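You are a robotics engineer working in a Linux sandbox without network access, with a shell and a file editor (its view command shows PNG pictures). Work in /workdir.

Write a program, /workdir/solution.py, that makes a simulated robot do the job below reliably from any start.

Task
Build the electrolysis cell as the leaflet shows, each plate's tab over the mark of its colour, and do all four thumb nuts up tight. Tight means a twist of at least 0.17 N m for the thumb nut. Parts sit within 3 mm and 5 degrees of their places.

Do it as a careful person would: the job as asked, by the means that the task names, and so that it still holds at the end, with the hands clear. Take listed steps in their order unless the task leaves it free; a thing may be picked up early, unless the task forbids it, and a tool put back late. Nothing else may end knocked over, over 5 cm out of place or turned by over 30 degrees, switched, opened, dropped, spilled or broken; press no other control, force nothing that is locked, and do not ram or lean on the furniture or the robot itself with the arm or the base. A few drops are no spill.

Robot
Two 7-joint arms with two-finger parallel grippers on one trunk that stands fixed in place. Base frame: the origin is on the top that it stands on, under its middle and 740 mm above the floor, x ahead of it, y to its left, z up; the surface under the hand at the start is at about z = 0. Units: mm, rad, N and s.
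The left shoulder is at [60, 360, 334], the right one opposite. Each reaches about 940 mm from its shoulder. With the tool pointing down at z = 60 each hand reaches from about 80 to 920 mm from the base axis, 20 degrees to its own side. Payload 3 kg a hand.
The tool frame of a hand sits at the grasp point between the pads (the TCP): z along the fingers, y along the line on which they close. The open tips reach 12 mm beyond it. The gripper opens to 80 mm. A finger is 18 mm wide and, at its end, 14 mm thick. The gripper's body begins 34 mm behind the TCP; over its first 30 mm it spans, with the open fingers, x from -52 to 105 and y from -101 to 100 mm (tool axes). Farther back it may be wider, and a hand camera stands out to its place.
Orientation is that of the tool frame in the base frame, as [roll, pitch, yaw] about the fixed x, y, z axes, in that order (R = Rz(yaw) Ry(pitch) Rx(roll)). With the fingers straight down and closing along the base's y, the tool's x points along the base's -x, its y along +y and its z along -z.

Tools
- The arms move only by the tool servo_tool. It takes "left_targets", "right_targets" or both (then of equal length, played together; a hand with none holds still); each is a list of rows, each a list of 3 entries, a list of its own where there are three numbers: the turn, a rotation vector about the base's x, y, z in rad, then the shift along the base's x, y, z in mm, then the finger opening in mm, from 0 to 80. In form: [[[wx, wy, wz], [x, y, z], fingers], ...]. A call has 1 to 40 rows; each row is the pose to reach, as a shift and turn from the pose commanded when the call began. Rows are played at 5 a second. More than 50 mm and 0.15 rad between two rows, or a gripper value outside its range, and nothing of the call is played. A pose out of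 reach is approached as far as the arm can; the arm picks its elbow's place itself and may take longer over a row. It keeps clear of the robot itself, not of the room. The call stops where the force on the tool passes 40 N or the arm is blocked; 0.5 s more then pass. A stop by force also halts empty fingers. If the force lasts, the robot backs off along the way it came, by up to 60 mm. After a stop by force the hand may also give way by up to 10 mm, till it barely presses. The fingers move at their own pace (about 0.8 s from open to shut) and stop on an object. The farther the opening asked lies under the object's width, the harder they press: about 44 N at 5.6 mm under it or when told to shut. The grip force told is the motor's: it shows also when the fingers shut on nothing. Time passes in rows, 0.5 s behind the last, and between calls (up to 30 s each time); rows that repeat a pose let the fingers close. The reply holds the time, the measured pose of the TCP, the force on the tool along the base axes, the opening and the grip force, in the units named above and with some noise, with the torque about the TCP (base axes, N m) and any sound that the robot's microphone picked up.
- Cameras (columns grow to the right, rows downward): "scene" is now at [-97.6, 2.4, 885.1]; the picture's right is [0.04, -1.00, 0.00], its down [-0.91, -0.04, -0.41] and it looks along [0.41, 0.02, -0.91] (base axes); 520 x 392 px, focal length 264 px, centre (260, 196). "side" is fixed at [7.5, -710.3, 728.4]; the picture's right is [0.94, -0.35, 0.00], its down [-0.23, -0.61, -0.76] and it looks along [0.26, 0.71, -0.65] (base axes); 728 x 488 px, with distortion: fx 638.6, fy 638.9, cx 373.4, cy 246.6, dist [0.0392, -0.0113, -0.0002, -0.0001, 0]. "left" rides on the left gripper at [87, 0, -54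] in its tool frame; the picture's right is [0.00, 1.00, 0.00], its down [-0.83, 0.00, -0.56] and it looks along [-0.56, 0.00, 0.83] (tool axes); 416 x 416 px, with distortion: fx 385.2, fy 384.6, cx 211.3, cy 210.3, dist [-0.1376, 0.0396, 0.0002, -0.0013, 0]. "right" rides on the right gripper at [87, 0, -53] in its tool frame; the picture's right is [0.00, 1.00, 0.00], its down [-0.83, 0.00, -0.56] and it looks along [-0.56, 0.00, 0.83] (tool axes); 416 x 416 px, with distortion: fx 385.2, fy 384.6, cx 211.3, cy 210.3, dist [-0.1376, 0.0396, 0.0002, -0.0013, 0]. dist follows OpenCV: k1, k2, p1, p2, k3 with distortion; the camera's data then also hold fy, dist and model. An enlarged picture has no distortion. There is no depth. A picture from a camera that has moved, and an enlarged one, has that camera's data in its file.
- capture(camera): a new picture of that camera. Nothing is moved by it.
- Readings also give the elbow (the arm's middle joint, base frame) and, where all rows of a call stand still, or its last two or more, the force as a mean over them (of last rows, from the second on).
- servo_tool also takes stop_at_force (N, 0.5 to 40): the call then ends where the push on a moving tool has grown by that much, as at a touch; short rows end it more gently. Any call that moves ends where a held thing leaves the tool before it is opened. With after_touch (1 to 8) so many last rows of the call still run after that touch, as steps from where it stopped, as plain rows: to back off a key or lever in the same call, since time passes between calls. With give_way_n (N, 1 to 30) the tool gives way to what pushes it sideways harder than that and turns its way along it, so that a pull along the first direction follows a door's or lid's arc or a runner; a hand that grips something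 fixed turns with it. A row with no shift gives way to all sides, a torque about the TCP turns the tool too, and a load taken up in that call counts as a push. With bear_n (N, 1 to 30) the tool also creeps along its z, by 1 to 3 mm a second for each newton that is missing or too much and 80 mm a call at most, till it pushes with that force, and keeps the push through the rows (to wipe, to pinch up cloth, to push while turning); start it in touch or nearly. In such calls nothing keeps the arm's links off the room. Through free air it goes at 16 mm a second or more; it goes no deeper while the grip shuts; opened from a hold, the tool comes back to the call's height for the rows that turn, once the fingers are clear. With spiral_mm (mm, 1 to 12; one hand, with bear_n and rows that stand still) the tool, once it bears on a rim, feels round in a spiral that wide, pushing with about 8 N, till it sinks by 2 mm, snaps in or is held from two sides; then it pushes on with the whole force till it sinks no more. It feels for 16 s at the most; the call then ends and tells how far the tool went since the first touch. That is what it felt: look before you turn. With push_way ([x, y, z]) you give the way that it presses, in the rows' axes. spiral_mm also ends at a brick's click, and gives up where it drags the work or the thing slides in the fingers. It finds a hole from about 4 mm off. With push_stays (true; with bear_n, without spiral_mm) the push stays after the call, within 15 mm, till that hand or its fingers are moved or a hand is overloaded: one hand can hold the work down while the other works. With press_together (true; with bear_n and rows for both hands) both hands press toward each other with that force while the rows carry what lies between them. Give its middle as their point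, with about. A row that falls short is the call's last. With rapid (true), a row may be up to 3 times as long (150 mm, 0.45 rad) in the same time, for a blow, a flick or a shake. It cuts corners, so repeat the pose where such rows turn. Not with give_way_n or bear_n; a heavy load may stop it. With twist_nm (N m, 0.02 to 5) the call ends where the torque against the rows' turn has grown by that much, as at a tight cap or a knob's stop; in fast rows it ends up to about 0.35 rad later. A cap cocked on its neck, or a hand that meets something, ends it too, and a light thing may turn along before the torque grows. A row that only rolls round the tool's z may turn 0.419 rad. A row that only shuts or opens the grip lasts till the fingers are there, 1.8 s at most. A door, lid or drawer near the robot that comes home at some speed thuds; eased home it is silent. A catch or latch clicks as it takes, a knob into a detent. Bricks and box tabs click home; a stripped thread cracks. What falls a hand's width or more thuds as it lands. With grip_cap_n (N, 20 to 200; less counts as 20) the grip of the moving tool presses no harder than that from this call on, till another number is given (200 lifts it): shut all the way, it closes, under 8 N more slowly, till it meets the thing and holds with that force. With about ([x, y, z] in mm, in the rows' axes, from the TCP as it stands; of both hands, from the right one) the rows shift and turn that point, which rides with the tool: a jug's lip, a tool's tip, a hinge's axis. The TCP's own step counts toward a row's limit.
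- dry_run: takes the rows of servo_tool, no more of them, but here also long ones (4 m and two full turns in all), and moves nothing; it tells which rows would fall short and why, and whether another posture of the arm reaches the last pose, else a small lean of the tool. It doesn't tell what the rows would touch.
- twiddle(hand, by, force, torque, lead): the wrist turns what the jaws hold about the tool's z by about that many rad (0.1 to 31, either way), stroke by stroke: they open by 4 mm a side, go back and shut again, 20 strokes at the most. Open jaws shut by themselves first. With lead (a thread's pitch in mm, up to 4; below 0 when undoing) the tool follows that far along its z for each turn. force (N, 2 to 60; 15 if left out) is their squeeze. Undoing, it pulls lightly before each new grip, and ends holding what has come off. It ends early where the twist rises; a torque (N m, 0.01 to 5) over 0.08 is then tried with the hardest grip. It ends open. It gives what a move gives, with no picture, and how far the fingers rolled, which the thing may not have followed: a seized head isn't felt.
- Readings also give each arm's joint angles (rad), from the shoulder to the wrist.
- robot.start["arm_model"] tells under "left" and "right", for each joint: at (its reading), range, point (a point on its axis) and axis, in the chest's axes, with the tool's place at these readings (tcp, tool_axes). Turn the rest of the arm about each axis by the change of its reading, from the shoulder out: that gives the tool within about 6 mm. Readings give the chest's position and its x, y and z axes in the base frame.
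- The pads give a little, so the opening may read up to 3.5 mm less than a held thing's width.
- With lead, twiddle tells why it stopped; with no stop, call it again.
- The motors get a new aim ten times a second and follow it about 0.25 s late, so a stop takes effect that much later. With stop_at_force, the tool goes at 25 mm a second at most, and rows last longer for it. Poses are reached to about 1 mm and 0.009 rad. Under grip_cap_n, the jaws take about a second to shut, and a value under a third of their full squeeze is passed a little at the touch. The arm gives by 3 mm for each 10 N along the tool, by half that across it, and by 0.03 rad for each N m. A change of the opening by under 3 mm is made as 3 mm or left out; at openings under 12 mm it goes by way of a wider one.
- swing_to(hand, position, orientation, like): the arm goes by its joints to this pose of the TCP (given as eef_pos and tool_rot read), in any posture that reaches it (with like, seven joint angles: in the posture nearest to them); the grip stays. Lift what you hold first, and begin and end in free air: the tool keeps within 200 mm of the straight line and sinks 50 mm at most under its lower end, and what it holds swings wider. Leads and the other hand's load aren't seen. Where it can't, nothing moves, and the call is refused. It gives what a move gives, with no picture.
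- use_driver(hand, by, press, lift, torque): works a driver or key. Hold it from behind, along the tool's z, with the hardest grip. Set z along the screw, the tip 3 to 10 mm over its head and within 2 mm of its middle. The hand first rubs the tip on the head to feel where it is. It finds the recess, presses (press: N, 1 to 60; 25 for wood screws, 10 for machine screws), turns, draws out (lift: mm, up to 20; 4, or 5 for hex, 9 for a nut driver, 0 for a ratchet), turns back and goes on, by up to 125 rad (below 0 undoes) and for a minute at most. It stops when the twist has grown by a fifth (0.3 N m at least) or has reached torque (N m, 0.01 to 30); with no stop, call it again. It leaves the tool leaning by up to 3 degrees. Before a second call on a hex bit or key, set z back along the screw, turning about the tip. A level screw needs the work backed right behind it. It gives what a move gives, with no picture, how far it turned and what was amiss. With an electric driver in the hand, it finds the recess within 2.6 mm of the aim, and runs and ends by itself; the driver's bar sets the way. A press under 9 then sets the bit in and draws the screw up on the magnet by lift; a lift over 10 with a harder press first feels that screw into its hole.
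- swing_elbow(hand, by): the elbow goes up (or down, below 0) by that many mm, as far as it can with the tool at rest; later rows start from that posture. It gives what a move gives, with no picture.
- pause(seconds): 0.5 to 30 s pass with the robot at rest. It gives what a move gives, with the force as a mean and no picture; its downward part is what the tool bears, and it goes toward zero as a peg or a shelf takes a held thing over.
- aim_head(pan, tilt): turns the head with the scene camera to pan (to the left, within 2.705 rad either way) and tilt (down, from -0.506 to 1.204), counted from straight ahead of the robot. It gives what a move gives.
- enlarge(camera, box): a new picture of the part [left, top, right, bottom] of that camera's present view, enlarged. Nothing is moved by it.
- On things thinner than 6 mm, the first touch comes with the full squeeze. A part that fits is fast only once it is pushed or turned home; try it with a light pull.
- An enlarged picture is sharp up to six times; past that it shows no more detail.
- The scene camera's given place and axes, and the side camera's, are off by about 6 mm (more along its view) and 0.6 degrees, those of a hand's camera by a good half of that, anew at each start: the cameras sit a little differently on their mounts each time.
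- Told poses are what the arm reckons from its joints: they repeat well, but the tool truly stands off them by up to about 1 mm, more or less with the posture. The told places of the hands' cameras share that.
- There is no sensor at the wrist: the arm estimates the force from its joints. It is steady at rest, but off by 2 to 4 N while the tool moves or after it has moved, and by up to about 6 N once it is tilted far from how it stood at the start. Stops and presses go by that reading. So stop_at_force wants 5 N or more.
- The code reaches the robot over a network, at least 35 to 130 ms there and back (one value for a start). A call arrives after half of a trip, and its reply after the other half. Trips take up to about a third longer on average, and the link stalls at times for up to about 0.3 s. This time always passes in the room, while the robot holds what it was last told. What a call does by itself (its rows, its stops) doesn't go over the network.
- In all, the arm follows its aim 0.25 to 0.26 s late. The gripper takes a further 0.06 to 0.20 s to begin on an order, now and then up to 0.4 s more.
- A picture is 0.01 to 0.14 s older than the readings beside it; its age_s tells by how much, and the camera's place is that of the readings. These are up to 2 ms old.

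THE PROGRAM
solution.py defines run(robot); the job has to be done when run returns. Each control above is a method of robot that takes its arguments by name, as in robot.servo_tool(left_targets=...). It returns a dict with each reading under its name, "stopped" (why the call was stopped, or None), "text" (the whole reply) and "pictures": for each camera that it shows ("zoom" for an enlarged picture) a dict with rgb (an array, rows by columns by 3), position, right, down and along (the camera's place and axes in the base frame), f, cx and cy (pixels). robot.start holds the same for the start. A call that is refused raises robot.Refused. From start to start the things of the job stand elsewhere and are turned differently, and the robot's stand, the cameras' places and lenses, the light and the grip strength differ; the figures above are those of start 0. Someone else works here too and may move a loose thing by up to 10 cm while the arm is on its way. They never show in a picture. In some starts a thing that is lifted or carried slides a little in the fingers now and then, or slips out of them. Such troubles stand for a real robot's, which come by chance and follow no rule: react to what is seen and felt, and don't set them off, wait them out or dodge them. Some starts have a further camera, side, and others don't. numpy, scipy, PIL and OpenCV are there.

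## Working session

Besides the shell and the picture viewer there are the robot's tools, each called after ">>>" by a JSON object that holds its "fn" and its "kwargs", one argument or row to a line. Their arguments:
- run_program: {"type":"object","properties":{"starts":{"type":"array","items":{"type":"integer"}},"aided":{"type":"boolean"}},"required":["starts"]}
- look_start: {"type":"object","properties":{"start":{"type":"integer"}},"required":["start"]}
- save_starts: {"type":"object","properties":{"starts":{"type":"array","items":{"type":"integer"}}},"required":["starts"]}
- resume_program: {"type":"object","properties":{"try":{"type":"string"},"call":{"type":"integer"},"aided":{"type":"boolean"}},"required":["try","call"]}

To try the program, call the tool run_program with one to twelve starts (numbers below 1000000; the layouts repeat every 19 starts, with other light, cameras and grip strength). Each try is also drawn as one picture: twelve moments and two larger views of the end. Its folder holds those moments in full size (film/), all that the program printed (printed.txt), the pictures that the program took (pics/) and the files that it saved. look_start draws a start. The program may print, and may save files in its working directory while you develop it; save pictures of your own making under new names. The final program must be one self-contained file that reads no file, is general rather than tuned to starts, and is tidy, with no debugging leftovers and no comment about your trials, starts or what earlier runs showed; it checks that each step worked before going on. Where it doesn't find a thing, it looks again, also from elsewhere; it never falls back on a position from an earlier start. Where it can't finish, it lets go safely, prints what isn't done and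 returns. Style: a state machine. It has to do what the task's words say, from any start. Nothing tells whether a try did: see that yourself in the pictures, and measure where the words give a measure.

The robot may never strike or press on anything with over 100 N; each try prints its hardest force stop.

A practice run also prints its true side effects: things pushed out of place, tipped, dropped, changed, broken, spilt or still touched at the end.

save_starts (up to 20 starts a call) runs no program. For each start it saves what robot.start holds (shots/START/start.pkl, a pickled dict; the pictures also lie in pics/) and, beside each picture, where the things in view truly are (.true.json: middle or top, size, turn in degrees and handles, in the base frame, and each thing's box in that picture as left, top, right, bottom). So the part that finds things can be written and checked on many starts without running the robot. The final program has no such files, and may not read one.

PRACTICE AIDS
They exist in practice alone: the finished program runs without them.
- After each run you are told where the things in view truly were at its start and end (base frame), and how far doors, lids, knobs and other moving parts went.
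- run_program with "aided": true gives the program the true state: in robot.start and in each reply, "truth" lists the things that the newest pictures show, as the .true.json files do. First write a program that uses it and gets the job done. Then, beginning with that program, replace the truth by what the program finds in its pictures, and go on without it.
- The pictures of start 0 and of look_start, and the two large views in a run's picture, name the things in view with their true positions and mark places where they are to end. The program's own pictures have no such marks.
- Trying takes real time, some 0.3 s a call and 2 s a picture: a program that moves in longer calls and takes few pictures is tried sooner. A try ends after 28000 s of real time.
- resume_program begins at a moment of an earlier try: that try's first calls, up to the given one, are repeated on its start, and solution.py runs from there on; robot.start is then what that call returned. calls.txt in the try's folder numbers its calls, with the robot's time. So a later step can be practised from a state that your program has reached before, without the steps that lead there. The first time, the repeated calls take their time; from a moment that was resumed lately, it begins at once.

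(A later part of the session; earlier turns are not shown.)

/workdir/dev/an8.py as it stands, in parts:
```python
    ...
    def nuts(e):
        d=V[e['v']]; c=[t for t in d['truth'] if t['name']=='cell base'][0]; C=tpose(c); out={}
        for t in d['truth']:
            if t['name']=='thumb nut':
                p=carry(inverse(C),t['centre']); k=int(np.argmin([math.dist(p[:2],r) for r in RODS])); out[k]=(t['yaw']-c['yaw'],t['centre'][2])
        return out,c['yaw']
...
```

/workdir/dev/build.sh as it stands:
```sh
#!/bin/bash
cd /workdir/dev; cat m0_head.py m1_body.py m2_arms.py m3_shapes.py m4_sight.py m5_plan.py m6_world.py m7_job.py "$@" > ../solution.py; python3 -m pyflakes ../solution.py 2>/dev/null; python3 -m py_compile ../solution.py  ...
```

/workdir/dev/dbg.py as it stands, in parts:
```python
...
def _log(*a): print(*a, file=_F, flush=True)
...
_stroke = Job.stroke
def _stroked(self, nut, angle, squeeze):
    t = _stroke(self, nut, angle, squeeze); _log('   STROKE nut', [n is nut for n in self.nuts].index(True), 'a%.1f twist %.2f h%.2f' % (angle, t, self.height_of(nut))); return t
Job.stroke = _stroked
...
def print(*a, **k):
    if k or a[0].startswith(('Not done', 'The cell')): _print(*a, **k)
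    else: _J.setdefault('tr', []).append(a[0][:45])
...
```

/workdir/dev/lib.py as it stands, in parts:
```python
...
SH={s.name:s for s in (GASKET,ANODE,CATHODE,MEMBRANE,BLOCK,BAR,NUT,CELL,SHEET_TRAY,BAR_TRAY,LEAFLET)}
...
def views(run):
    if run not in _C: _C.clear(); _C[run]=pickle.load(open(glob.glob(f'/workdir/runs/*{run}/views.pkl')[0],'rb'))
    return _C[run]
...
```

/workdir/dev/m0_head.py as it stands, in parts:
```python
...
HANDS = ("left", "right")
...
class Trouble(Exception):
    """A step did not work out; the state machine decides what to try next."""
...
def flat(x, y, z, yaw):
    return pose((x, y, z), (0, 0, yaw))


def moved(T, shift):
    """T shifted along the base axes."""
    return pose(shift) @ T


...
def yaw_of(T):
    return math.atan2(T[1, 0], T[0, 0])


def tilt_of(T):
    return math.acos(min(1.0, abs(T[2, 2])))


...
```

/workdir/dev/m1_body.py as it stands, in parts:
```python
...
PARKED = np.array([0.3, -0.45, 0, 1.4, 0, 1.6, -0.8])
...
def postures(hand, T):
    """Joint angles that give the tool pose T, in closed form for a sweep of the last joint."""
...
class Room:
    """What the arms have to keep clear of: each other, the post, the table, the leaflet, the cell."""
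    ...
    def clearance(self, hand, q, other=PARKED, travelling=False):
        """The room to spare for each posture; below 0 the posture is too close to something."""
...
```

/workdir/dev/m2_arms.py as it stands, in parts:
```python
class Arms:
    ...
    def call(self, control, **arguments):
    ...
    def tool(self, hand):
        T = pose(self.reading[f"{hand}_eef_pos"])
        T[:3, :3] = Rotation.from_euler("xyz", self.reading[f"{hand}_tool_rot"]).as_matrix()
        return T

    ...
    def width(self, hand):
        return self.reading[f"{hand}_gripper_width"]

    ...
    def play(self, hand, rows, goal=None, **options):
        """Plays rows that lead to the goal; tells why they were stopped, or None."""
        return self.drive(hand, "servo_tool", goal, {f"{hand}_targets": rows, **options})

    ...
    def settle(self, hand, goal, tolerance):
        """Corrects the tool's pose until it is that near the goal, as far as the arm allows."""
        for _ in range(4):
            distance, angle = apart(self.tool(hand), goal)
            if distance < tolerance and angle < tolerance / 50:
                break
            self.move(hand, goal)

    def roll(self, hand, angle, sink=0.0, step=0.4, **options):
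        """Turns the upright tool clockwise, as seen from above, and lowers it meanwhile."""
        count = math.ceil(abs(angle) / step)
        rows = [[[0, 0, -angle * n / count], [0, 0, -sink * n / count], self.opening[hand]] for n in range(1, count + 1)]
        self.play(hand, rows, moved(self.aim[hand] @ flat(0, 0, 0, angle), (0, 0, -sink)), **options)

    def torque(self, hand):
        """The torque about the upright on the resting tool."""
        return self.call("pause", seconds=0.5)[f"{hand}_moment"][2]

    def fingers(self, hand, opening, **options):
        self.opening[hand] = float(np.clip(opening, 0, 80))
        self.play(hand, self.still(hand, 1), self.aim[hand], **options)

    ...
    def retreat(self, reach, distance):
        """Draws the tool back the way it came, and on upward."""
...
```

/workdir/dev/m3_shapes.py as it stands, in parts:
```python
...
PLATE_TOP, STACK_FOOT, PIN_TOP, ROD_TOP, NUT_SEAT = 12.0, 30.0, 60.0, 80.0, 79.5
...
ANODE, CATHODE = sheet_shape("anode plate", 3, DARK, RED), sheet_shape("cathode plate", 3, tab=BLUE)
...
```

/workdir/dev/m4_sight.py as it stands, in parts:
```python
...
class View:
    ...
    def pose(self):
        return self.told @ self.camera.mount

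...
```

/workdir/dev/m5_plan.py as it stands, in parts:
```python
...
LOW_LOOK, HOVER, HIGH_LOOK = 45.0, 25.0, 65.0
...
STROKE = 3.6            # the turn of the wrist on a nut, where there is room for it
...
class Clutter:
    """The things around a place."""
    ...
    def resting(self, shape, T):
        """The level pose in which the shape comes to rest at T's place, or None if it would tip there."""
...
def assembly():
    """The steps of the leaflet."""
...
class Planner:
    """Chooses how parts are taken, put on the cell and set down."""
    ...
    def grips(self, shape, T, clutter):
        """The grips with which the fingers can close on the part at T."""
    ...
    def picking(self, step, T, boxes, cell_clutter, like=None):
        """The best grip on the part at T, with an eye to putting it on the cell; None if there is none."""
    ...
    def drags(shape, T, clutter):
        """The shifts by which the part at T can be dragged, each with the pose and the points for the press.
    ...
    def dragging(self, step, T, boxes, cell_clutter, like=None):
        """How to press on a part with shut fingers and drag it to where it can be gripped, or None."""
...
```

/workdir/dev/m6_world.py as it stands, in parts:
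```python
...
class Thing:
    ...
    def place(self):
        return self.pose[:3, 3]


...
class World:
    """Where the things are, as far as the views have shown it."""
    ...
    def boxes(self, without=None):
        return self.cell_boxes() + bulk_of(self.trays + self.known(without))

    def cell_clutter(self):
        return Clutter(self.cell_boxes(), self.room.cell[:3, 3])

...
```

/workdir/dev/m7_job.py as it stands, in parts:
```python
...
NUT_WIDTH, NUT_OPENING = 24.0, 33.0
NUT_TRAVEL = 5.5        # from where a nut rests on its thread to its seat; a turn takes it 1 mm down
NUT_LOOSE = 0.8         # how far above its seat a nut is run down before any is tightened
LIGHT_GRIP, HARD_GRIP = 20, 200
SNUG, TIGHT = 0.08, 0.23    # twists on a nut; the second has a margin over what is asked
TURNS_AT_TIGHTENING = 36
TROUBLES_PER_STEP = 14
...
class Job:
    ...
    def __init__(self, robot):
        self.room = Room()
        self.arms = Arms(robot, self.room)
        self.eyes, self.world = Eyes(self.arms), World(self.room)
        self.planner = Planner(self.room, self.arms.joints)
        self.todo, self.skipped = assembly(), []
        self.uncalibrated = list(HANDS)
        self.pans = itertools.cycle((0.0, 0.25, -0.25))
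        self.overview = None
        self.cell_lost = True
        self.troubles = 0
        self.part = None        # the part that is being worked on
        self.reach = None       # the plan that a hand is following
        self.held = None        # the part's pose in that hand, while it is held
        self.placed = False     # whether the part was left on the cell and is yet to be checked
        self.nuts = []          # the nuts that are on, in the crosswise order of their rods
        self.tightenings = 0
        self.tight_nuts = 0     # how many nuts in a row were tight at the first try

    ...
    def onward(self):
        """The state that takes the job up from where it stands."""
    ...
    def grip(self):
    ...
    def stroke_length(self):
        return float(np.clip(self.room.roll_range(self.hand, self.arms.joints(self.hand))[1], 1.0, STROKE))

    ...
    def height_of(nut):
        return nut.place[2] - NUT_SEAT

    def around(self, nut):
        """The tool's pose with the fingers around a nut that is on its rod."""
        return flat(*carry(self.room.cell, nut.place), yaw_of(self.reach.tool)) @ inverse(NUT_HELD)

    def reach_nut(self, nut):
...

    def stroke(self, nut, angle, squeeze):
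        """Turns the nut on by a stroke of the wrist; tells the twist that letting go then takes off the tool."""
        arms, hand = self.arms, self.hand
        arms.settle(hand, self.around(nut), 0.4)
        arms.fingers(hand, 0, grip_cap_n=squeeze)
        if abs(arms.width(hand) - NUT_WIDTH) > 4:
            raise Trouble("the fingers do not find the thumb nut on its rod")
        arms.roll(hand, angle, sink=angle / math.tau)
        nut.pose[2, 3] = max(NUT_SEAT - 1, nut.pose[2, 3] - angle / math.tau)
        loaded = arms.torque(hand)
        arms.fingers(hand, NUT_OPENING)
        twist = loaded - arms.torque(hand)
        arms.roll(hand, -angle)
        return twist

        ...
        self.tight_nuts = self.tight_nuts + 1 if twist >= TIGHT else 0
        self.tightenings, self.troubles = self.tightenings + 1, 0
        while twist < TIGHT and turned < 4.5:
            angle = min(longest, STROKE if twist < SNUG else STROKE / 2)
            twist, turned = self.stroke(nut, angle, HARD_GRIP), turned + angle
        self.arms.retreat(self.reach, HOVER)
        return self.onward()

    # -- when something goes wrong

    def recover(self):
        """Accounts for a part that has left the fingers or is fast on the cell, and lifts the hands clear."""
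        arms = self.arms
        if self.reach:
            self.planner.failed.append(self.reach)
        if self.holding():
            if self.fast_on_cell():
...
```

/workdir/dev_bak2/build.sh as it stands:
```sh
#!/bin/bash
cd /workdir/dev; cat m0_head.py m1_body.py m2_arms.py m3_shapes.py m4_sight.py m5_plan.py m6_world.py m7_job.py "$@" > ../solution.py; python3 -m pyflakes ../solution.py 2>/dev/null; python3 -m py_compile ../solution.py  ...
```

```bash
cd /workdir/dev; for s in 0 4 13 15 17; do echo start $s: $(grep "grip_cap_n': 200" ../runs/025_start$s/log.txt | awk '{for(i=1;i<=NF;i++) if($i=="g") print $4, int($(i+1))}' | sort | uniq -c | sort -rn | head -4); done; python3 an8.py 025_start0 025_start13 025_start15 2>&1 | cut -c1-330 | head -24
```

```text
start 0: 44 r 44 34 r 43
start 4: 46 r 29 31 r 28
start 13: 27 l 31 20 r 31 15 l 30 12 r 30
start 15: 43 l 42 29 l 41
start 17: 37 l 39 34 l 38
025_start0
 n0 r cmd4.6 got4.61 z80 cell0 [-0.01, 0.0] | n1 r cmd4.6 got4.64 z80 cell0 [0.02, 0.0] | n2 r cmd4.6 got4.75 z80 cell0 [-0.01, 0.08] | n3 r cmd4.6 got4.45 z80 cell-1 [-0.01, 0.14]
 n0 r cmd4.6 got4.61 z79 cell0 [0.01, 0.02] | n1 r cmd4.6 got4.50 z79 cell0 [0.07, 0.08] | n2 r cmd4.6 got4.71 z79 cell0 [0.05, 0.03] | n3 r cmd4.6 got4.68 z79 cell0 [-0.18, 0.05]
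 n0 r cmd4.6 got2.76 z79 cell0 [0.09, 0.16, 0.05] | n1 r cmd2.8 got2.08 z79 cell0 [0.19, 0.3] | n2 r cmd4.6 got2.58 z79 cell0 [0.02, -0.14] | n3 r cmd4.6 got3.16 z79 cell0 [-0.03, 0.09]
 n0 r cmd4.6 got0.00 z79 cell-1 [-0.01, -0.09] | n1 r cmd4.6 got0.28 z79 cell0 [-0.05, -0.01] | n2 r cmd6.4 got0.00 z79 cell-1 [0.12, -0.06, 0.04] | n3 r cmd4.6 got0.00 z79 cell-1 [-0.08, -0.1]
 n0 r cmd4.6 got-0.02 z79 cell-1 [0.06, -0.04] | n1 r cmd4.6 got0.02 z79 cell0 [-0.03, 0.08] | n2 r cmd4.6 got0.00 z79 cell-1 [0.07, -0.07] | n3 r cmd4.6 got-0.02 z79 cell-2 [0.0, -0.21]
 n0 r cmd2.8 got0.02 z79 cell0 [0.19, 0.24] | n1 r cmd4.6 got-0.02 z79 cell-1 [-0.08, -0.07] | n2 r cmd6.4 got0.02 z79 cell0 [0.2, 0.03, -0.13] | n3 r cmd4.6 got0.00 z79 cell-2 [-0.07, -0.12]
 n0 r cmd4.6 got0.00 z79 cell0 [0.1, 0.12, 0.07] | n1 r cmd4.6 got-0.02 z79 cell-1 [0.03, -0.02] | n2 r cmd4.6 got0.02 z79 cell0 [0.09, 0.2, 0.11] | n3 r cmd4.6 got0.00 z79 cell-1 [-0.01, -0.09]
 n0 r cmd4.6 got0.00 z79 cell-1 [0.06, -0.03] | n1 r cmd1.0 got0.00 z79 cell0 [0.31] | n2 r cmd4.6 got0.00 z79 cell-1 [0.18, 0.09, 0.11] | n3 r cmd6.4 got0.00 z79 cell-1 [0.16, 0.03, -0.14]
 n0 r cmd1.0 got0.00 z79 cell0 [0.23] | n1 r cmd4.6 got0.00 z79 cell0 [0.0, 0.01] | n2 r cmd4.6 got-0.02 z79 cell-1 [0.18, 0.23, 0.18] |025_start13
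 n0 r cmd4.6 got4.59 z80 cell0 [0.03, 0.02] | n1 r cmd4.6 got4.61 z80 cell0 [0.01, -0.01] | n2 r cmd4.6 got4.63 z80 cell0 [0.0, 0.05] | n3 r cmd4.6 got4.54 z80 cell-1 [0.07, 0.0]
 n0 r cmd4.6 got4.50 z79 cell0 [-0.04, 0.0] | n1 r cmd4.6 got4.17 z79 cell0 [-0.01, 0.05] | n2 r cmd4.6 got4.03 z79 cell0 [0.07, -0.27] | n3 r cmd4.6 got3.75 z79 cell0 [0.02, -0.05]
 n0 r cmd4.6 got0.02 z79 cell-1 [-0.1, 0.12] | n1 r cmd4.6 got-0.02 z79 cell-2 [-0.14, 0.06] | n2 r cmd4.6 got0.05 z79 cell-1 [0.02, 0.02] | n3 r cmd4.6 got0.00 z79 cell-1 [-0.13, -0.06]
 n0 r cmd4.6 got0.02 z79 cell-2 [-0.2, -0.22] | n1 r cmd4.6 got0.00 z79 cell-1 [-0.13, 0.1] | n2 r cmd4.6 got0.02 z79 cell-1 [0.0, -0.01] | n3 r cmd4.6 got0.02 z79 cell-1 [-0.07, 0.09]
 n0 l cmd6.4 got0.02 z79 cell-2 [0.11, -0.03, 0.01] | n1 l cmd4.6 got0.00 z79 cell-1 [-0.11, 0.04] | n2 l cmd4.6 got0.03 z79 cell-2 [0.07, 0.01] | n3 l cmd4.6 got0.00 z79 cell0 [0.01, -0.1]
 n0 l cmd4.6 got0.02 z79 cell-1 [0.06, 0.01] | n1 l cmd2.8 got0.00 z79 cell-1 [0.18, 0.26] | n2 l cmd4.6 got0.03 z79 cell-1 [0.04, -0.1] | n3 l cmd4.6 got0.00 z79 cell-1 [0.01, -0.16]
 n0 l cmd4.6 got0.02 z79 cell-2 [0.01, 0.09] | n1 l cmd1.0 got-0.02 z79 cell-1 [0.25] | n2 l cmd4.6 got0.09 z79 cell-1 [0.07, 0.0] | n3 l cmd4.6 got-0.02 z79 cell-2 [-0.04, -0.09]
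 n0 l cmd6.4 got0.02 z79 cell-2 [0.18, -0.06, 0.13] | n1 l cmd4.6 got0.02 z79 cell-1 [-0.1, -0.19] | n2 l cmd4.6 got0.00 z79 cell-1 [0.02, -0.1] | n3 l cmd4.6 got0.00 z79 cell-1 [0.04, -0.17]
 n0 l cmd4.6 got0.00 z79 cell-2 [-0.16, -0.08] | n1 l cmd6.4 got0.02 z79 cell-1 [0.14, 0.07, 0.0] | n2 l cmd4.6 got0.00 z79 cell-1 [-0.18, -0.21] |025_start15
 n0 l cmd4.6 got4.45 z80 cell0 [-0.02, -0.04] | n1 l cmd4.6 got4.43 z80 cell0 [-0.04, 0.02] | n2 l cmd4.6 got4.45 z80 cell0 [-0.03, 0.03] | n3 l cmd4.6 got4.76 z80 cell0 [-0.03, 0.0]
 n0 l cmd4.6 got4.69 z79 cell-1 [0.0, -0.05] | n1 l cmd4.6 got4.73 z79 cell1 [0.01, 0.22] | n2 l cmd4.6 got4.54 z79 cell-1 [-0.02, 0.35] | n3 l cmd4.6 got4.49 z79 cell0 [-0.02, 0.05]
 n0 l cmd4.6 got0.02 z79 cell0 [-0.04, -0.13] | n1 l cmd4.6 got0.02 z79 cell0 [-0.2, -0.11] | n2 l cmd4.6 got0.03 z79 cell-1 [-0.26, 0.14] | n3 l cmd4.6 got0.02 z79 cell0 [-0.14, 0.14]
 n0 l cmd4.6 got-0.02 z79 cell-1 [-0.08, -0.11] | n1 l cmd4.6 got0.00 z79 cell0 [-0.08, -0.03] | n2 l cmd4.6 got0.02 z79 cell0 [-0.12, 0.26] | n3 l cmd4.6 got0.00 z79 cell-1 [-0.14, 0.06]
 n0 l cmd4.6 got0.00 z79 cell0 [-0.07, -0.14] | n1 l cmd4.6 got0.02 z79 cell0 [-0.01, 0.1] | n2 l cmd4.6 got-0.02 z79 cell-1 [-0.21, 0.14] | n3 l cmd4.6 got0.00 z79 cell0 [-0.1, 0.1]
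```

```bash
cd /workdir/dev; grep -h "bear_n': 5.0, 'about" ../runs/025_start*/log.txt | cut -c1-260 | head -8; grep -h "passed its limit" ../runs/025_start*/log.txt | cut -c1-220 | head; cat t9.py
```

```text
  #431 594.1 servo l {'bear_n': 5.0, 'about': [-0.11622005676974823, 0.13733337080296337, -6.943541152412905]} [242.8  67.1  91.5] y-60 t0 w 21.6 g 27.8 F [0.4, -1.8, 5.6] Mz 0.03  
  #466 656.0 servo r {'bear_n': 5.0, 'about': [0.14664373290744948, -0.01563284693259348, -7.598194147786145]} [233.4 -27.   91.8] y180 t0 w 21.6 g 26.5 F [-1.4, -1.0, 3.8] Mz -0.04  
  #502 712.8 servo r {'bear_n': 5.0, 'about': [-0.3369903282524547, -0.2453777492684961, -6.663689071669268]} [279.1  -3.7  91. ] y-180 t0 w 22.9 g 29.0 F [-0.6, 1.3, 3.9] Mz 0.06  
  #537 765.2 servo r {'bear_n': 5.0, 'about': [-0.8650937086416093, -0.40344984094335246, -7.802319428351552]} [195.5  44.2  92. ] y-180 t0 w 21.6 g 26.1 F [-1.6, -2.1, 3.2] Mz 0.16  
  #380 540.4 servo r {'bear_n': 5.0, 'about': [0.21236439061021883, -0.036033693428194624, -7.230550384520825]} [215.2 -80.   92. ] y151 t0 w 21.4 g 31.3 F [-0.3, -0.3, 4.6] Mz 0.09  
  #414 593.9 servo r {'bear_n': 5.0, 'about': [-0.7184124247579575, -0.009109967445748879, -6.924412959774088]} [173.8   6.4  91.6] y163 t0 w 21.4 g 30.6 F [0.5, -2.7, 4.1] Mz 0.12  
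  #448 649.7 servo r {'bear_n': 5.0, 'about': [0.0876414628057205, 0.14261049613454446, -14.301326125028723]} [147.2 -37.9  98.8] y-178 t0 w 22.4 g 31.0 F [-0.7, -1.6, 4.5] Mz 0.12  
  #509 750.7 servo l {'bear_n': 5.0, 'about': [0.5322461794308424, -0.18257999218380405, -7.113133986563227]} [242.3 -35.1  91.3] y-58 t0 w 21.4 g 31.3 F [0.3, -0.1, 1.8] Mz -0.18  
  #1624 2108.9 servo r  [222.2 -26.2  85.2] y-18 t0 w 21.8 g 43.9 F [1.1, 1.7, 0.8] Mz 0.39 stopped in row 3 (right hand): the force on the tool passed its limit  
  #1054 1457.5 servo r  [214.8 -80.9  86.5] y-121 t0 w 21.4 g 31.0 F [2.6, 0.1, -1.8] Mz 0.19 stopped in row 7 (right hand): the force on the tool passed its limit  
  #1282 1741.9 servo l  [182.2   9.2  85.5] y93 t0 w 22.1 g 31.0 F [2.1, -0.1, -1.2] Mz -0.33 stopped in row 3 (left hand): the force on the tool passed its limit a 
  #1447 1799.0 servo l  [337.4   9.2  85.4] y16 t0 w 21.9 g 41.8 F [1.6, -1.2, -0.4] Mz 0.26 stopped in row 9 (left hand): the force on the tool passed its limit a 
  #1238 1634.4 servo r  [251.8 112.7  84.6] y-78 t0 w 22.4 g 29.0 F [-1.8, 1.1, -0.7] Mz 0.02 stopped in row 6 (right hand): the force on the tool passed its limit  
  #1242 1640.5 servo r  [250.7 111.2  84. ] y123 t1 w 32.6 g 0.1 F [0.6, 0.0, -0.5] Mz -0.01 stopped in row 9 (right hand): the force on the tool passed its limit  
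from lib import *
import time,json
R=pickle.load(open('t3.pkl','rb')); S6=pickle.load(open('t6.pkl','rb'))
def layout(s):
    D=data(s); truth=D[0]['truth']; room=Room(); things=[]
    for t in truth:
        T=tpose(t); sh=NAMES.get(t['name'])
        if t['name']=='leaflet': room.leaflet=T
        elif sh is CELL: room.cell=T
        else:
            T[2,3]=np.mean(t['foot_top_z'])
            if t['tilt']:
                r=min([r for r in R if r['s']==s and r['name']==sh.name],key=lambda r:apart(r['T'],T)[0]); T=tidied(sh,r['T1'] if r['a1']>r['a'] else r['T']).copy()
            things.append([sh,T])
    C=S6[s,'cell base'][0][0]; d=(room.cell-C)[:3,3]*(1,1,0)
    fixed=[b.grown(3) for b in LEAFLET.bulk(room.leaflet)]+CELL.bulk(room.cell)
    for sh in(SHEET_TRAY,BAR_TRAY):
        T=moved(S6[s,sh.name][0][0],d); T=flat(*T[:2,3],0,yaw_of(T))
        V=[]
        for x in D:
            if x['tag'].startswith('high') and np.linalg.norm((x['tool']-T)[:2,3])<120:
                c=Camera(); c.mount,c.grey=M[s,x['hand']]; V.append(View(c,[x['pic']],fingers_at(x['tool'],80)))
        T2,a=best_fit(sh,[T@flat(x,y,0,0) for x in(-4,0,4) for y in(-4,0,4)],V,LEVEL,3,[b for q,P in things for b in q.bulk(P)]) if V else (T,0)
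        pass
        fixed+=sh.bulk(T2)
    return room,things,fixed
M=pickle.load(open('mounts.pkl','rb'))
if __name__=='__main__':
  for s in [int(a) for a in sys.argv[1:]] or range(1,17):
    print(s,end=''); room,things,fixed=layout(s); P=Planner(room,lambda h:PARKED); placed=[]; line=''
    for step in assembly():
        t0=time.time(); best=None; cc=Clutter(CELL.bulk(room.cell)+placed+fixed[:1],room.cell[:3,3])
        for k,(sh,T) in enumerate(things):
            if sh is not step.shape: continue
            boxes=fixed+placed+[b for j,(q,X) in enumerate(things) if j!=k for b in q.bulk(X)]
            for bx in ([b for b in fixed if b.half[0]>70 and b.half[1]<140],boxes):
                drop=Clutter(bx,T[:3,3]).leeway(sh.bulk(T))
                if (drop<2.5 if bx is not boxes else abs(drop)<3): T=moved(T,(0,0,-drop)); break
            g=P.picking(step,T,boxes,cc)
            c=g.cost if g else 999
            if best is None or c<best[0]: best=(c,k,g,T,boxes)
        c,k,g,T,boxes=best; things.pop(k); placed+=step.shape.bulk(room.cell@step.seats[0])
        if c>4 or g.on_floor or tilt_of(T)>.1 or (g.width<40 and step.shape is GASKET):
          line+=f" {step.shape.name[:4]}{'/%d'%math.degrees(tilt_of(T)) if tilt_of(T)>.1 else ''}:"+(f"{g.hand[0]}{c:.1f}w{g.width:.0f}"+(f"t{math.degrees(tilt_of(g.tool)):.0f}" if tilt_of(g.tool)>.05 else '')+('f' if g.on_floor else '') if g else f'NONE{T[:3,3].round()}')+f"({time.time()-t0:.0f}s)"
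        if not g:
            t0=time.time(); o=P.dragging(step,T,boxes,cc); line+=f' drag {o.tool[:3,3].round()} {o.hand} {o.shift.round()} {time.time()-t0:.0f}s' if o else ' STUCK'
        if g and P.placing(step,g.hand,inverse(g.tool)@T,g.width,cc) is None:
            t0=time.time(); P.joints=lambda h:g.high if h==g.hand else PARKED
            o,L=P.setting_down(step,g.hand,inverse(g.tool)@T,g.width,boxes,cc); P.joints=lambda h:PARKED
            line+=f"->{L[:3,3].round()}t{math.degrees(tilt_of(o.tool)):.0f}({time.time()-t0:.0f}s)"
    print(line,flush=True)
```

```bash
cd /workdir/dev; python3 - <<'E'
import re
s=open('m7_job.py').read()
a=s.index('    def stroke(self, nut'); b=s.index('    # -- when something goes wrong')
s=s[:a]+'''    def stroke(self, nut, angle, squeeze, steps=1):
        """Turns the nut on by a stroke of the wrist; tells the angle turned and whether the nut stood fast.

        A nut that stands fast levers the jaws apart with its knurls, and the stroke ends there.
        """
        arms, hand = self.arms, self.hand
        arms.settle(hand, self.around(nut), 0.4)
        arms.fingers(hand, 0, grip_cap_n=squeeze)
        narrowest, turned, fast = arms.width(hand), 0.0, False
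        if abs(narrowest - NUT_WIDTH) > 4:
            raise Trouble("the fingers do not find the thumb nut on its rod")
        for _ in range(steps):
            arms.roll(hand, angle / steps, sink=angle / steps / math.tau)
            narrowest, turned = min(narrowest, arms.width(hand)), turned + angle / steps
            fast = arms.width(hand) > narrowest + LEVERED
            if fast:
                break
        nut.pose[2, 3] = max(NUT_SEAT - 0.5, nut.pose[2, 3] - turned / math.tau)
        arms.fingers(hand, NUT_OPENING)
        arms.roll(hand, -turned)
        return turned, fast

    def run_down(self):
        """Turns the highest nut down until it is just short of its bar."""
        nut = max(self.nuts, key=self.height_of)
        self.reach_nut(nut)
        longest = self.stroke_length()
        while self.height_of(nut) > NUT_LOOSE + 0.1:
            self.stroke(nut, min(longest, math.tau * (self.height_of(nut) - NUT_LOOSE)), LIGHT_GRIP)
        self.arms.retreat(self.reach, HOVER)
        return self.onward()

    def tighten(self):
        """Tightens the nuts crosswise and by degrees, going round until none yields to the hardest grip.

        That grip holds a twist of over 0.2 N m before it slips.
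        """
        nut = self.nuts[self.tightenings % len(self.nuts)]
        self.reach_nut(nut)
        longest, turned, fast = self.stroke_length(), 0.0, False
        while turned < STROKE / 2 + 0.5 and not fast:
            angle, fast = self.stroke(nut, longest, HARD_GRIP, math.ceil(longest / FEELING_TURN))
            turned += angle
        self.tight_nuts = self.tight_nuts + 1 if fast and turned < SLIP_TURN else 0
        self.tightenings, self.troubles = self.tightenings + 1, 0
        self.arms.retreat(self.reach, HOVER)
        return self.onward()

'''+s[b:]
s=s.replace('''NUT_LOOSE = 0.8 ''','''NUT_LOOSE = 0.2 ''')
s=s.replace('''SNUG, TIGHT = 0.08, 0.23    # twists on a nut; the second has a margin over what is asked
''','''LEVERED = 0.85          # how far a nut's knurls part the jaws as these slip on it
FEELING_TURN = 0.13     # the turn between two readings of the jaws
SLIP_TURN = 1.3         # the jaws slip on a tight nut within this turn
''')
s=s.replace("# how many nuts in a row were tight at the first try","# how many nuts in a row were found tight")
open('m7_job.py','w').write(s)
s=open('m2_arms.py').read()
s=s.replace('''        self.play(hand, rows, moved(self.aim[hand] @ flat(0, 0, 0, angle), (0, 0, -sink)), **options)

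    def torque(self, hand):
        """The torque about the upright on the resting tool."""
        return self.call("pause", seconds=0.5)[f"{hand}_moment"][2]
''','''        stopped = self.play(hand, rows, moved(self.aim[hand] @ flat(0, 0, 0, angle), (0, 0, -sink)), **options)
        if stopped:
            raise Trouble(f"the {hand} wrist was stopped in its turn: {stopped}")
''')
open('m2_arms.py','w').write(s)
s=open('dbg.py').read()
s=s.replace('''def _stroked(self, nut, angle, squeeze):
    t = _stroke(self, nut, angle, squeeze); _log('   STROKE nut', [n is nut for n in self.nuts].index(True), 'a%.1f twist %.2f h%.2f' % (angle, t, self.height_of(nut))); return t''','''def _stroked(self, nut, angle, squeeze, steps=1):
    t = _stroke(self, nut, angle, squeeze, steps); _log('   STROKE nut', [n is nut for n in self.nuts].index(True), 'a%.1f twist %.2f h%.2f' % (t[0], t[1], self.height_of(nut))); return t''')
open('dbg.py','w').write(s)
E
./build.sh dbg.py
cat > t19.py <<'E'
from lib import *
d=views('025_start18')[36]
room=Room(); room.cell=d['cell']; W=World(room)
for t,(n,T) in zip(W.trays+[W.leaflet],d['fixtures']): t.pose=T
room.leaflet=W.leaflet.pose
W.loose=[Thing(SH[n],T) for n,T in d['loose']]; W.built=[Thing(SH[n],T) for n,T in d['built']]
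for t in W.loose+W.trays: print(t.shape.name, None if t.pose is None else (t.place.round(), round(math.degrees(yaw_of(t.pose))), round(math.degrees(tilt_of(t.pose)))))
print(d['part'], d['cell'])
for t in d['truth']: print(t['name'],t['centre'],t['yaw'],t['tilt'])
P=Planner(room,lambda h:PARKED); step=assembly()[3]
part=[t for t in W.loose if t.shape is CATHODE][0]
if part.pose is None: part.pose=flat(207,321,20,math.radians(-94))
if __name__=='__main__':
  T=part.pose; C=Clutter(W.boxes(part),T[:3,3])
  G=list(P.grips(CATHODE,T,C)); print(len(G))
  for g in G[:200]:
    for h in HANDS:
        q=postures(h,g.tool); n=len(q); q=q[abs(q[:,4])<1.9]
        print(h,g.tool[:3,3].round(),round(math.degrees(yaw_of(g.tool))),round(math.degrees(tilt_of(g.tool))),n,len(q),room.clearance(h,q).max().round() if len(q) else None,end=' | ')
    print()
E
python3 t19.py | head -90
```

```text
2317 ../solution.py
cathode plate None
gasket (array([214., 452.,  19.]), -90, 0)
top block (array([ 198., -162.,   13.]), -53, 5)
clamp bar (array([ 360., -156.,    9.]), -6, 4)
clamp bar (array([343., -96.,  10.]), 1, 3)
thumb nut (array([297.,  -7.,   8.]), -174, 4)
thumb nut (array([279.,  68.,   8.]), -176, 5)
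thumb nut (array([ 339., -236.,   12.]), 143, 5)
thumb nut (array([427.,  64.,   7.]), -163, 0)
sheet tray (array([309., 370.,  -0.]), 0, 0)
bar tray (array([ 369., -150.,    0.]), 0, 0)
('cathode plate', None) [[ -0.26   0.97   0.   166.39]
 [ -0.97  -0.26  -0.    76.62]
 [ -0.     0.     1.     0.  ]
 [  0.     0.     0.     1.  ]]
cell base [166.0, 77.0, 40.0] -105.0 0
cell gasket [214.0, 453.0, 20.0] -90.0 0
anode plate [169.0, 88.0, 35.0] -106.0 0
membrane frame [167.0, 76.0, 38.0] -105.0 0
cathode plate [207.0, 309.0, 20.0] -94.0 0
cell gasket [166.0, 76.0, 32.0] -105.0 0
top cell block [200.0, -163.0, 9.0] 127.0 0
clamp bar [340.0, -95.0, 18.0] -89.0 0
clamp bar [356.0, -154.0, 18.0] -96.0 0
thumb nut [427.0, 63.0, 8.0] -38.0 0
thumb nut [340.0, -236.0, 12.0] 55.0 0
thumb nut [280.0, 69.0, 8.0] 165.0 0
thumb nut [298.0, -6.0, 8.0] -131.0 0
leaflet [579.0, 100.0, 133.0] -90.0 0
174
left [207. 322.  26.] 86 11 35 0 None | right [207. 322.  26.] 86 11 23 23 -53.0 | 
left [207. 322.  26.] 86 11 35 0 None | right [207. 322.  26.] 86 11 23 23 -53.0 | 
left [208. 330.  31.] 86 11 34 0 None | right [208. 330.  31.] 86 11 21 21 -54.0 | 
left [208. 330.  31.] 86 11 34 0 None | right [208. 330.  31.] 86 11 21 21 -54.0 | 
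left [207. 314.  25.] 86 11 34 0 None | right [207. 314.  25.] 86 11 23 23 -52.0 | 
left [208. 339.  29.] 86 11 36 0 None | right [208. 339.  29.] 86 11 22 22 -55.0 | 
left [208. 339.  29.] 86 11 36 0 None | right [208. 339.  29.] 86 11 22 22 -55.0 | 
left [206. 305.  25.] 86 11 36 0 None | right [206. 305.  25.] 86 11 24 24 -49.0 | 
left [209. 349.  25.] 86 11 38 0 None | right [209. 349.  25.] 86 11 21 21 -54.0 | 
left [205. 295.  29.] 86 11 33 0 None | right [205. 295.  29.] 86 11 24 24 -45.0 | 
left [205. 295.  29.] 86 11 33 0 None | right [205. 295.  29.] 86 11 24 24 -45.0 | 
left [207. 320.  29.] 86 11 58 0 None | right [207. 320.  29.] 86 11 29 29 -44.0 | 
left [207. 320.  29.] 86 11 58 0 None | right [207. 320.  29.] 86 11 29 29 -44.0 | 
left [207. 328.  30.] 86 11 53 0 None | right [207. 328.  30.] 86 11 26 26 -47.0 | 
left [207. 328.  30.] 86 11 53 0 None | right [207. 328.  30.] 86 11 26 26 -47.0 | 
left [206. 312.  25.] 86 11 62 0 None | right [206. 312.  25.] 86 11 29 29 -40.0 | 
left [208. 337.  32.] 86 11 49 0 None | right [208. 337.  32.] 86 11 28 28 -50.0 | 
left [208. 337.  32.] 86 11 49 0 None | right [208. 337.  32.] 86 11 28 28 -50.0 | 
left [206. 303.  25.] 86 11 65 0 None | right [206. 303.  25.] 86 11 31 31 -35.0 | 
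left [209. 347.  25.] 86 11 49 0 None | right [209. 347.  25.] 86 11 29 29 -53.0 | 
left [205. 293.  25.] 86 11 69 0 None | right [205. 293.  25.] 86 11 30 30 -29.0 | 
left [207. 323.  27.] 86 20 45 0 None | right [207. 323.  27.] 86 20 19 19 -55.0 | 
left [207. 323.  27.] 86 20 45 0 None | right [207. 323.  27.] 86 20 19 19 -55.0 | 
left [208. 331.  32.] 86 20 45 0 None | right [208. 331.  32.] 86 20 21 21 -54.0 | 
left [208. 331.  32.] 86 20 45 0 None | right [208. 331.  32.] 86 20 21 21 -54.0 | 
left [207. 315.  25.] 86 20 42 0 None | right [207. 315.  25.] 86 20 21 21 -54.0 | 
left [208. 340.  28.] 86 20 48 0 None | right [208. 340.  28.] 86 20 17 17 -54.0 | 
left [208. 340.  28.] 86 20 48 0 None | right [208. 340.  28.] 86 20 17 17 -54.0 | 
left [206. 306.  25.] 86 20 41 0 None | right [206. 306.  25.] 86 20 22 22 -52.0 | 
left [209. 350.  25.] 86 20 51 0 None | right [209. 350.  25.] 86 20 5 5 -60.0 | 
left [205. 296.  27.] 86 20 39 0 None | right [205. 296.  27.] 86 20 23 23 -50.0 | 
left [205. 296.  27.] 86 20 39 0 None | right [205. 296.  27.] 86 20 23 23 -50.0 | 
left [207. 319.  27.] 86 20 78 15 -39.0 | right [207. 319.  27.] 86 20 33 33 -39.0 | 
left [207. 319.  27.] 86 20 78 15 -39.0 | right [207. 319.  27.] 86 20 33 33 -39.0 | 
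left [207. 327.  30.] 86 20 77 7 -43.0 | right [207. 327.  30.] 86 20 33 31 -43.0 | 
left [207. 327.  30.] 86 20 77 7 -43.0 | right [207. 327.  30.] 86 20 33 31 -43.0 | 
left [206. 311.  26.] 86 20 82 19 -34.0 | right [206. 311.  26.] 86 20 33 33 -34.0 | 
left [208. 336.  33.] 86 20 74 2 -69.0 | right [208. 336.  33.] 86 20 33 33 -47.0 | 
left [208. 336.  33.] 86 20 74 2 -69.0 | right [208. 336.  33.] 86 20 33 33 -47.0 | 
left [206. 302.  26.] 86 20 79 18 -28.0 | right [206. 302.  26.] 86 20 32 31 -28.0 | 
left [209. 346.  26.] 86 20 65 0 None | right [209. 346.  26.] 86 20 30 30 -50.0 | 
left [205. 292.  25.] 86 20 73 13 -22.0 | right [205. 292.  25.] 86 20 34 34 -22.0 | 
left [207. 324.  34.] 86 27 51 0 None | right [207. 324.  34.] 86 27 5 5 -61.0 | 
left [207. 324.  34.] 86 27 51 0 None | right [207. 324.  34.] 86 27 5 5 -61.0 | 
left [208. 332.  34.] 86 27 54 1 -54.0 | right [208. 332.  34.] 86 27 0 0 None | 
left [208. 332.  34.] 86 27 54 1 -54.0 | right [208. 332.  34.] 86 27 0 0 None | 
left [207. 316.  34.] 86 27 50 0 None | right [207. 316.  34.] 86 27 18 18 -55.0 | 
left [207. 316.  34.] 86 27 50 0 None | right [207. 316.  34.] 86 27 18 18 -55.0 | 
left [208. 341.  34.] 86 27 56 4 -52.0 | right [208. 341.  34.] 86 27 0 0 None | 
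left [208. 341.  34.] 86 27 56 4 -52.0 | right [208. 341.  34.] 86 27 0 0 None | 
left [206. 308.  33.] 86 27 49 0 None | right [206. 308.  33.] 86 27 19 19 -54.0 | 
left [206. 308.  33.] 86 27 49 0 None | right [206. 308.  33.] 86 27 19 19 -54.0 | 
left [209. 351.  34.] 86 27 57 5 -49.0 | right [209. 351.  34.] 86 27 0 0 None | 
left [209. 351.  34.] 86 27 57 5 -49.0 | right [209. 351.  34.] 86 27 0 0 None | 
left [205. 297.  27.] 86 27 47 0 None | right [205. 297.  27.] 86 27 21 21 -53.0 | 
left [205. 297.  27.] 86 27 47 0 None | right [205. 297.  27.] 86 27 21 21 -53.0 | 
left [207. 318.  26.] 86 27 69 9 -34.0 | right [207. 318.  26.] 86 27 67 41 -34.0 | 
left [207. 326.  29.] 86 27 71 9 -38.0 | right [207. 326.  29.] 86 27 58 39 -38.0 | 
left [207. 326.  29.] 86 27 71 9 -38.0 | right [207. 326.  29.] 86 27 58 39 -38.0 | 
left [206. 310.  26.] 86 27 64 6 -29.0 | right [206. 310.  26.] 86 27 75 42 -29.0 | 
```

```bash
cd /workdir/dev; cat > t20.py <<'E'
from t19 import *
import time,t19,lib
T=part.pose; C=Clutter(W.boxes(part),T[:3,3])
G=list(P.grips(CATHODE,T,C)); out=[]
for g in G:
    for h in HANDS:
        q=postures(h,g.tool); q=q[abs(q[:,4])<1.9]
        if len(q): c=room.clearance(h,q); out.append((c.max().round(),h,g.tool[:3,3].round(),round(math.degrees(yaw_of(g.tool))),round(math.degrees(tilt_of(g.tool))),q[c.argmax()].round(2)))
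for o in sorted(out,key=lambda o:-o[0])[:6]: print(o)
for D in ((20,),(30,),(40,),(60,110)):
    lib.DRAGS=D; C=Clutter(W.boxes(part),T[:3,3],260)
    for shift,pr,pts in P.drags(CATHODE,T,C):
        ly=C.resting(CATHODE,moved(pr,shift))
        g=ly is not None and P.picking(step,ly,W.boxes(part),W.cell_clutter())
        print(shift.round(),None if ly is None else ly[2,3].round(),g and (g.hand,round(g.cost,1)),end=' | ')
    t0=time.time(); o=P.dragging(step,T,W.boxes(part),W.cell_clutter()); print('\n',D,o and (o.hand,o.tool[:3,3],o.shift,o.cost),time.time()-t0)
E
python3 t20.py | tail -n +31
```

```text
(np.float64(-8.0), 'right', array([205., 289.,  27.]), 86, 34, array([ 1.32,  0.84, -0.13,  1.94, -0.8 , -0.32, -2.53]))
(np.float64(-8.0), 'left', array([205., 289.,  27.]), -94, 34, array([ 2.68,  0.9 , -0.98,  3.03,  1.24,  0.77,  1.77]))
(np.float64(-8.0), 'right', array([205., 289.,  27.]), -94, 34, array([ 1.11,  0.83,  0.27,  2.03,  0.19, -0.29, -0.46]))
(np.float64(-16.0), 'right', array([205., 291.,  26.]), 86, 27, array([ 1.17,  0.79,  0.13,  1.98, -0.33, -0.09, -3.07]))
(np.float64(-16.0), 'left', array([206., 300.,  27.]), 86, 34, array([ 2.79,  1.06, -0.96,  3.03,  1.39,  0.93, -1.46]))
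[ 10. -17.   0.] 20.0 ('right', np.float64(14.8)) | [ -0. -20.   0.] 20.0 ('right', np.float64(15.3)) | [ 17. -10.   0.] 20.0 ('right', np.float64(15.2)) | [-10. -17.   0.] None False | [20.  0.  0.] None False | [-17. -10.   0.] None False | [17. 10.  0.] None False | [-20.   0.   0.] None False | [10. 17.  0.] None False | [-17.  10.   0.] None False | [ 0. 20.  0.] None False | [-10.  17.   0.] None False | 
 (20,) ('right', array([221.51, 287.71,  33.5 ]), array([ 10.  , -17.32,   0.  ]), np.float64(10.903169259717815)) 0.8874733448028564
[ 15. -26.   0.] 20.0 ('right', np.float64(13.8)) | [ -0. -30.   0.] 20.0 ('right', np.float64(14.6)) | [ 26. -15.   0.] None False | [-15. -26.   0.] None False | [30.  0.  0.] None False | [-26. -15.   0.] None False | [26. 15.  0.] None False | [-30.   0.   0.] None False | [15. 26.  0.] None False | [-26.  15.   0.] None False | [ 0. 30.  0.] None False | [-15.  26.   0.] None False | 
 (30,) ('right', array([221.51, 287.71,  33.5 ]), array([ 15.  , -25.98,   0.  ]), np.float64(10.903169259717815)) 1.034456491470337
[ 20. -35.   0.] None False | [ -0. -40.   0.] None False | [ 35. -20.   0.] None False | [-20. -35.   0.] None False | [40.  0.  0.] None False | [-35. -20.   0.] None False | [35. 20.  0.] None False | [-40.   0.   0.] None False | [20. 35.  0.] None False | [-35.  20.   0.] None False | [ 0. 40.  0.] 22.0 None | [-20.  35.   0.] None False | 
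 (40,) None 0.7125065326690674
[ 30. -52.   0.] None False | [ -0. -60.   0.] None False | [ 52. -30.   0.] None False | [-30. -52.   0.] None False | [60.  0.  0.] None False | [ 55. -95.   0.] None False | [-52. -30.   0.] 6.0 None | [  -0. -110.    0.] None False | [52. 30.  0.] None False | [ 95. -55.   0.] None False | [-60.   0.   0.] 6.0 None | [30. 52.  0.] None False | [-55. -95.   0.] None False | [-52.  30.   0.] 6.0 None | [ 0. 60.  0.] None False | [-30.  52.   0.] None False | [110.   0.   0.] None False | [-95. -55.   0.] 1.0 ('right', np.float64(16.6)) | [95. 55.  0.] None False | [-110.    0.    0.] 1.0 None | [55. 95.  0.] None False | [-95.  55.   0.] 1.0 None | [  0. 110.   0.] 22.0 ('left', np.float64(16.6)) | [-55.  95.   0.] 6.0 None | 
 (60, 110) None 6.910343885421753
```

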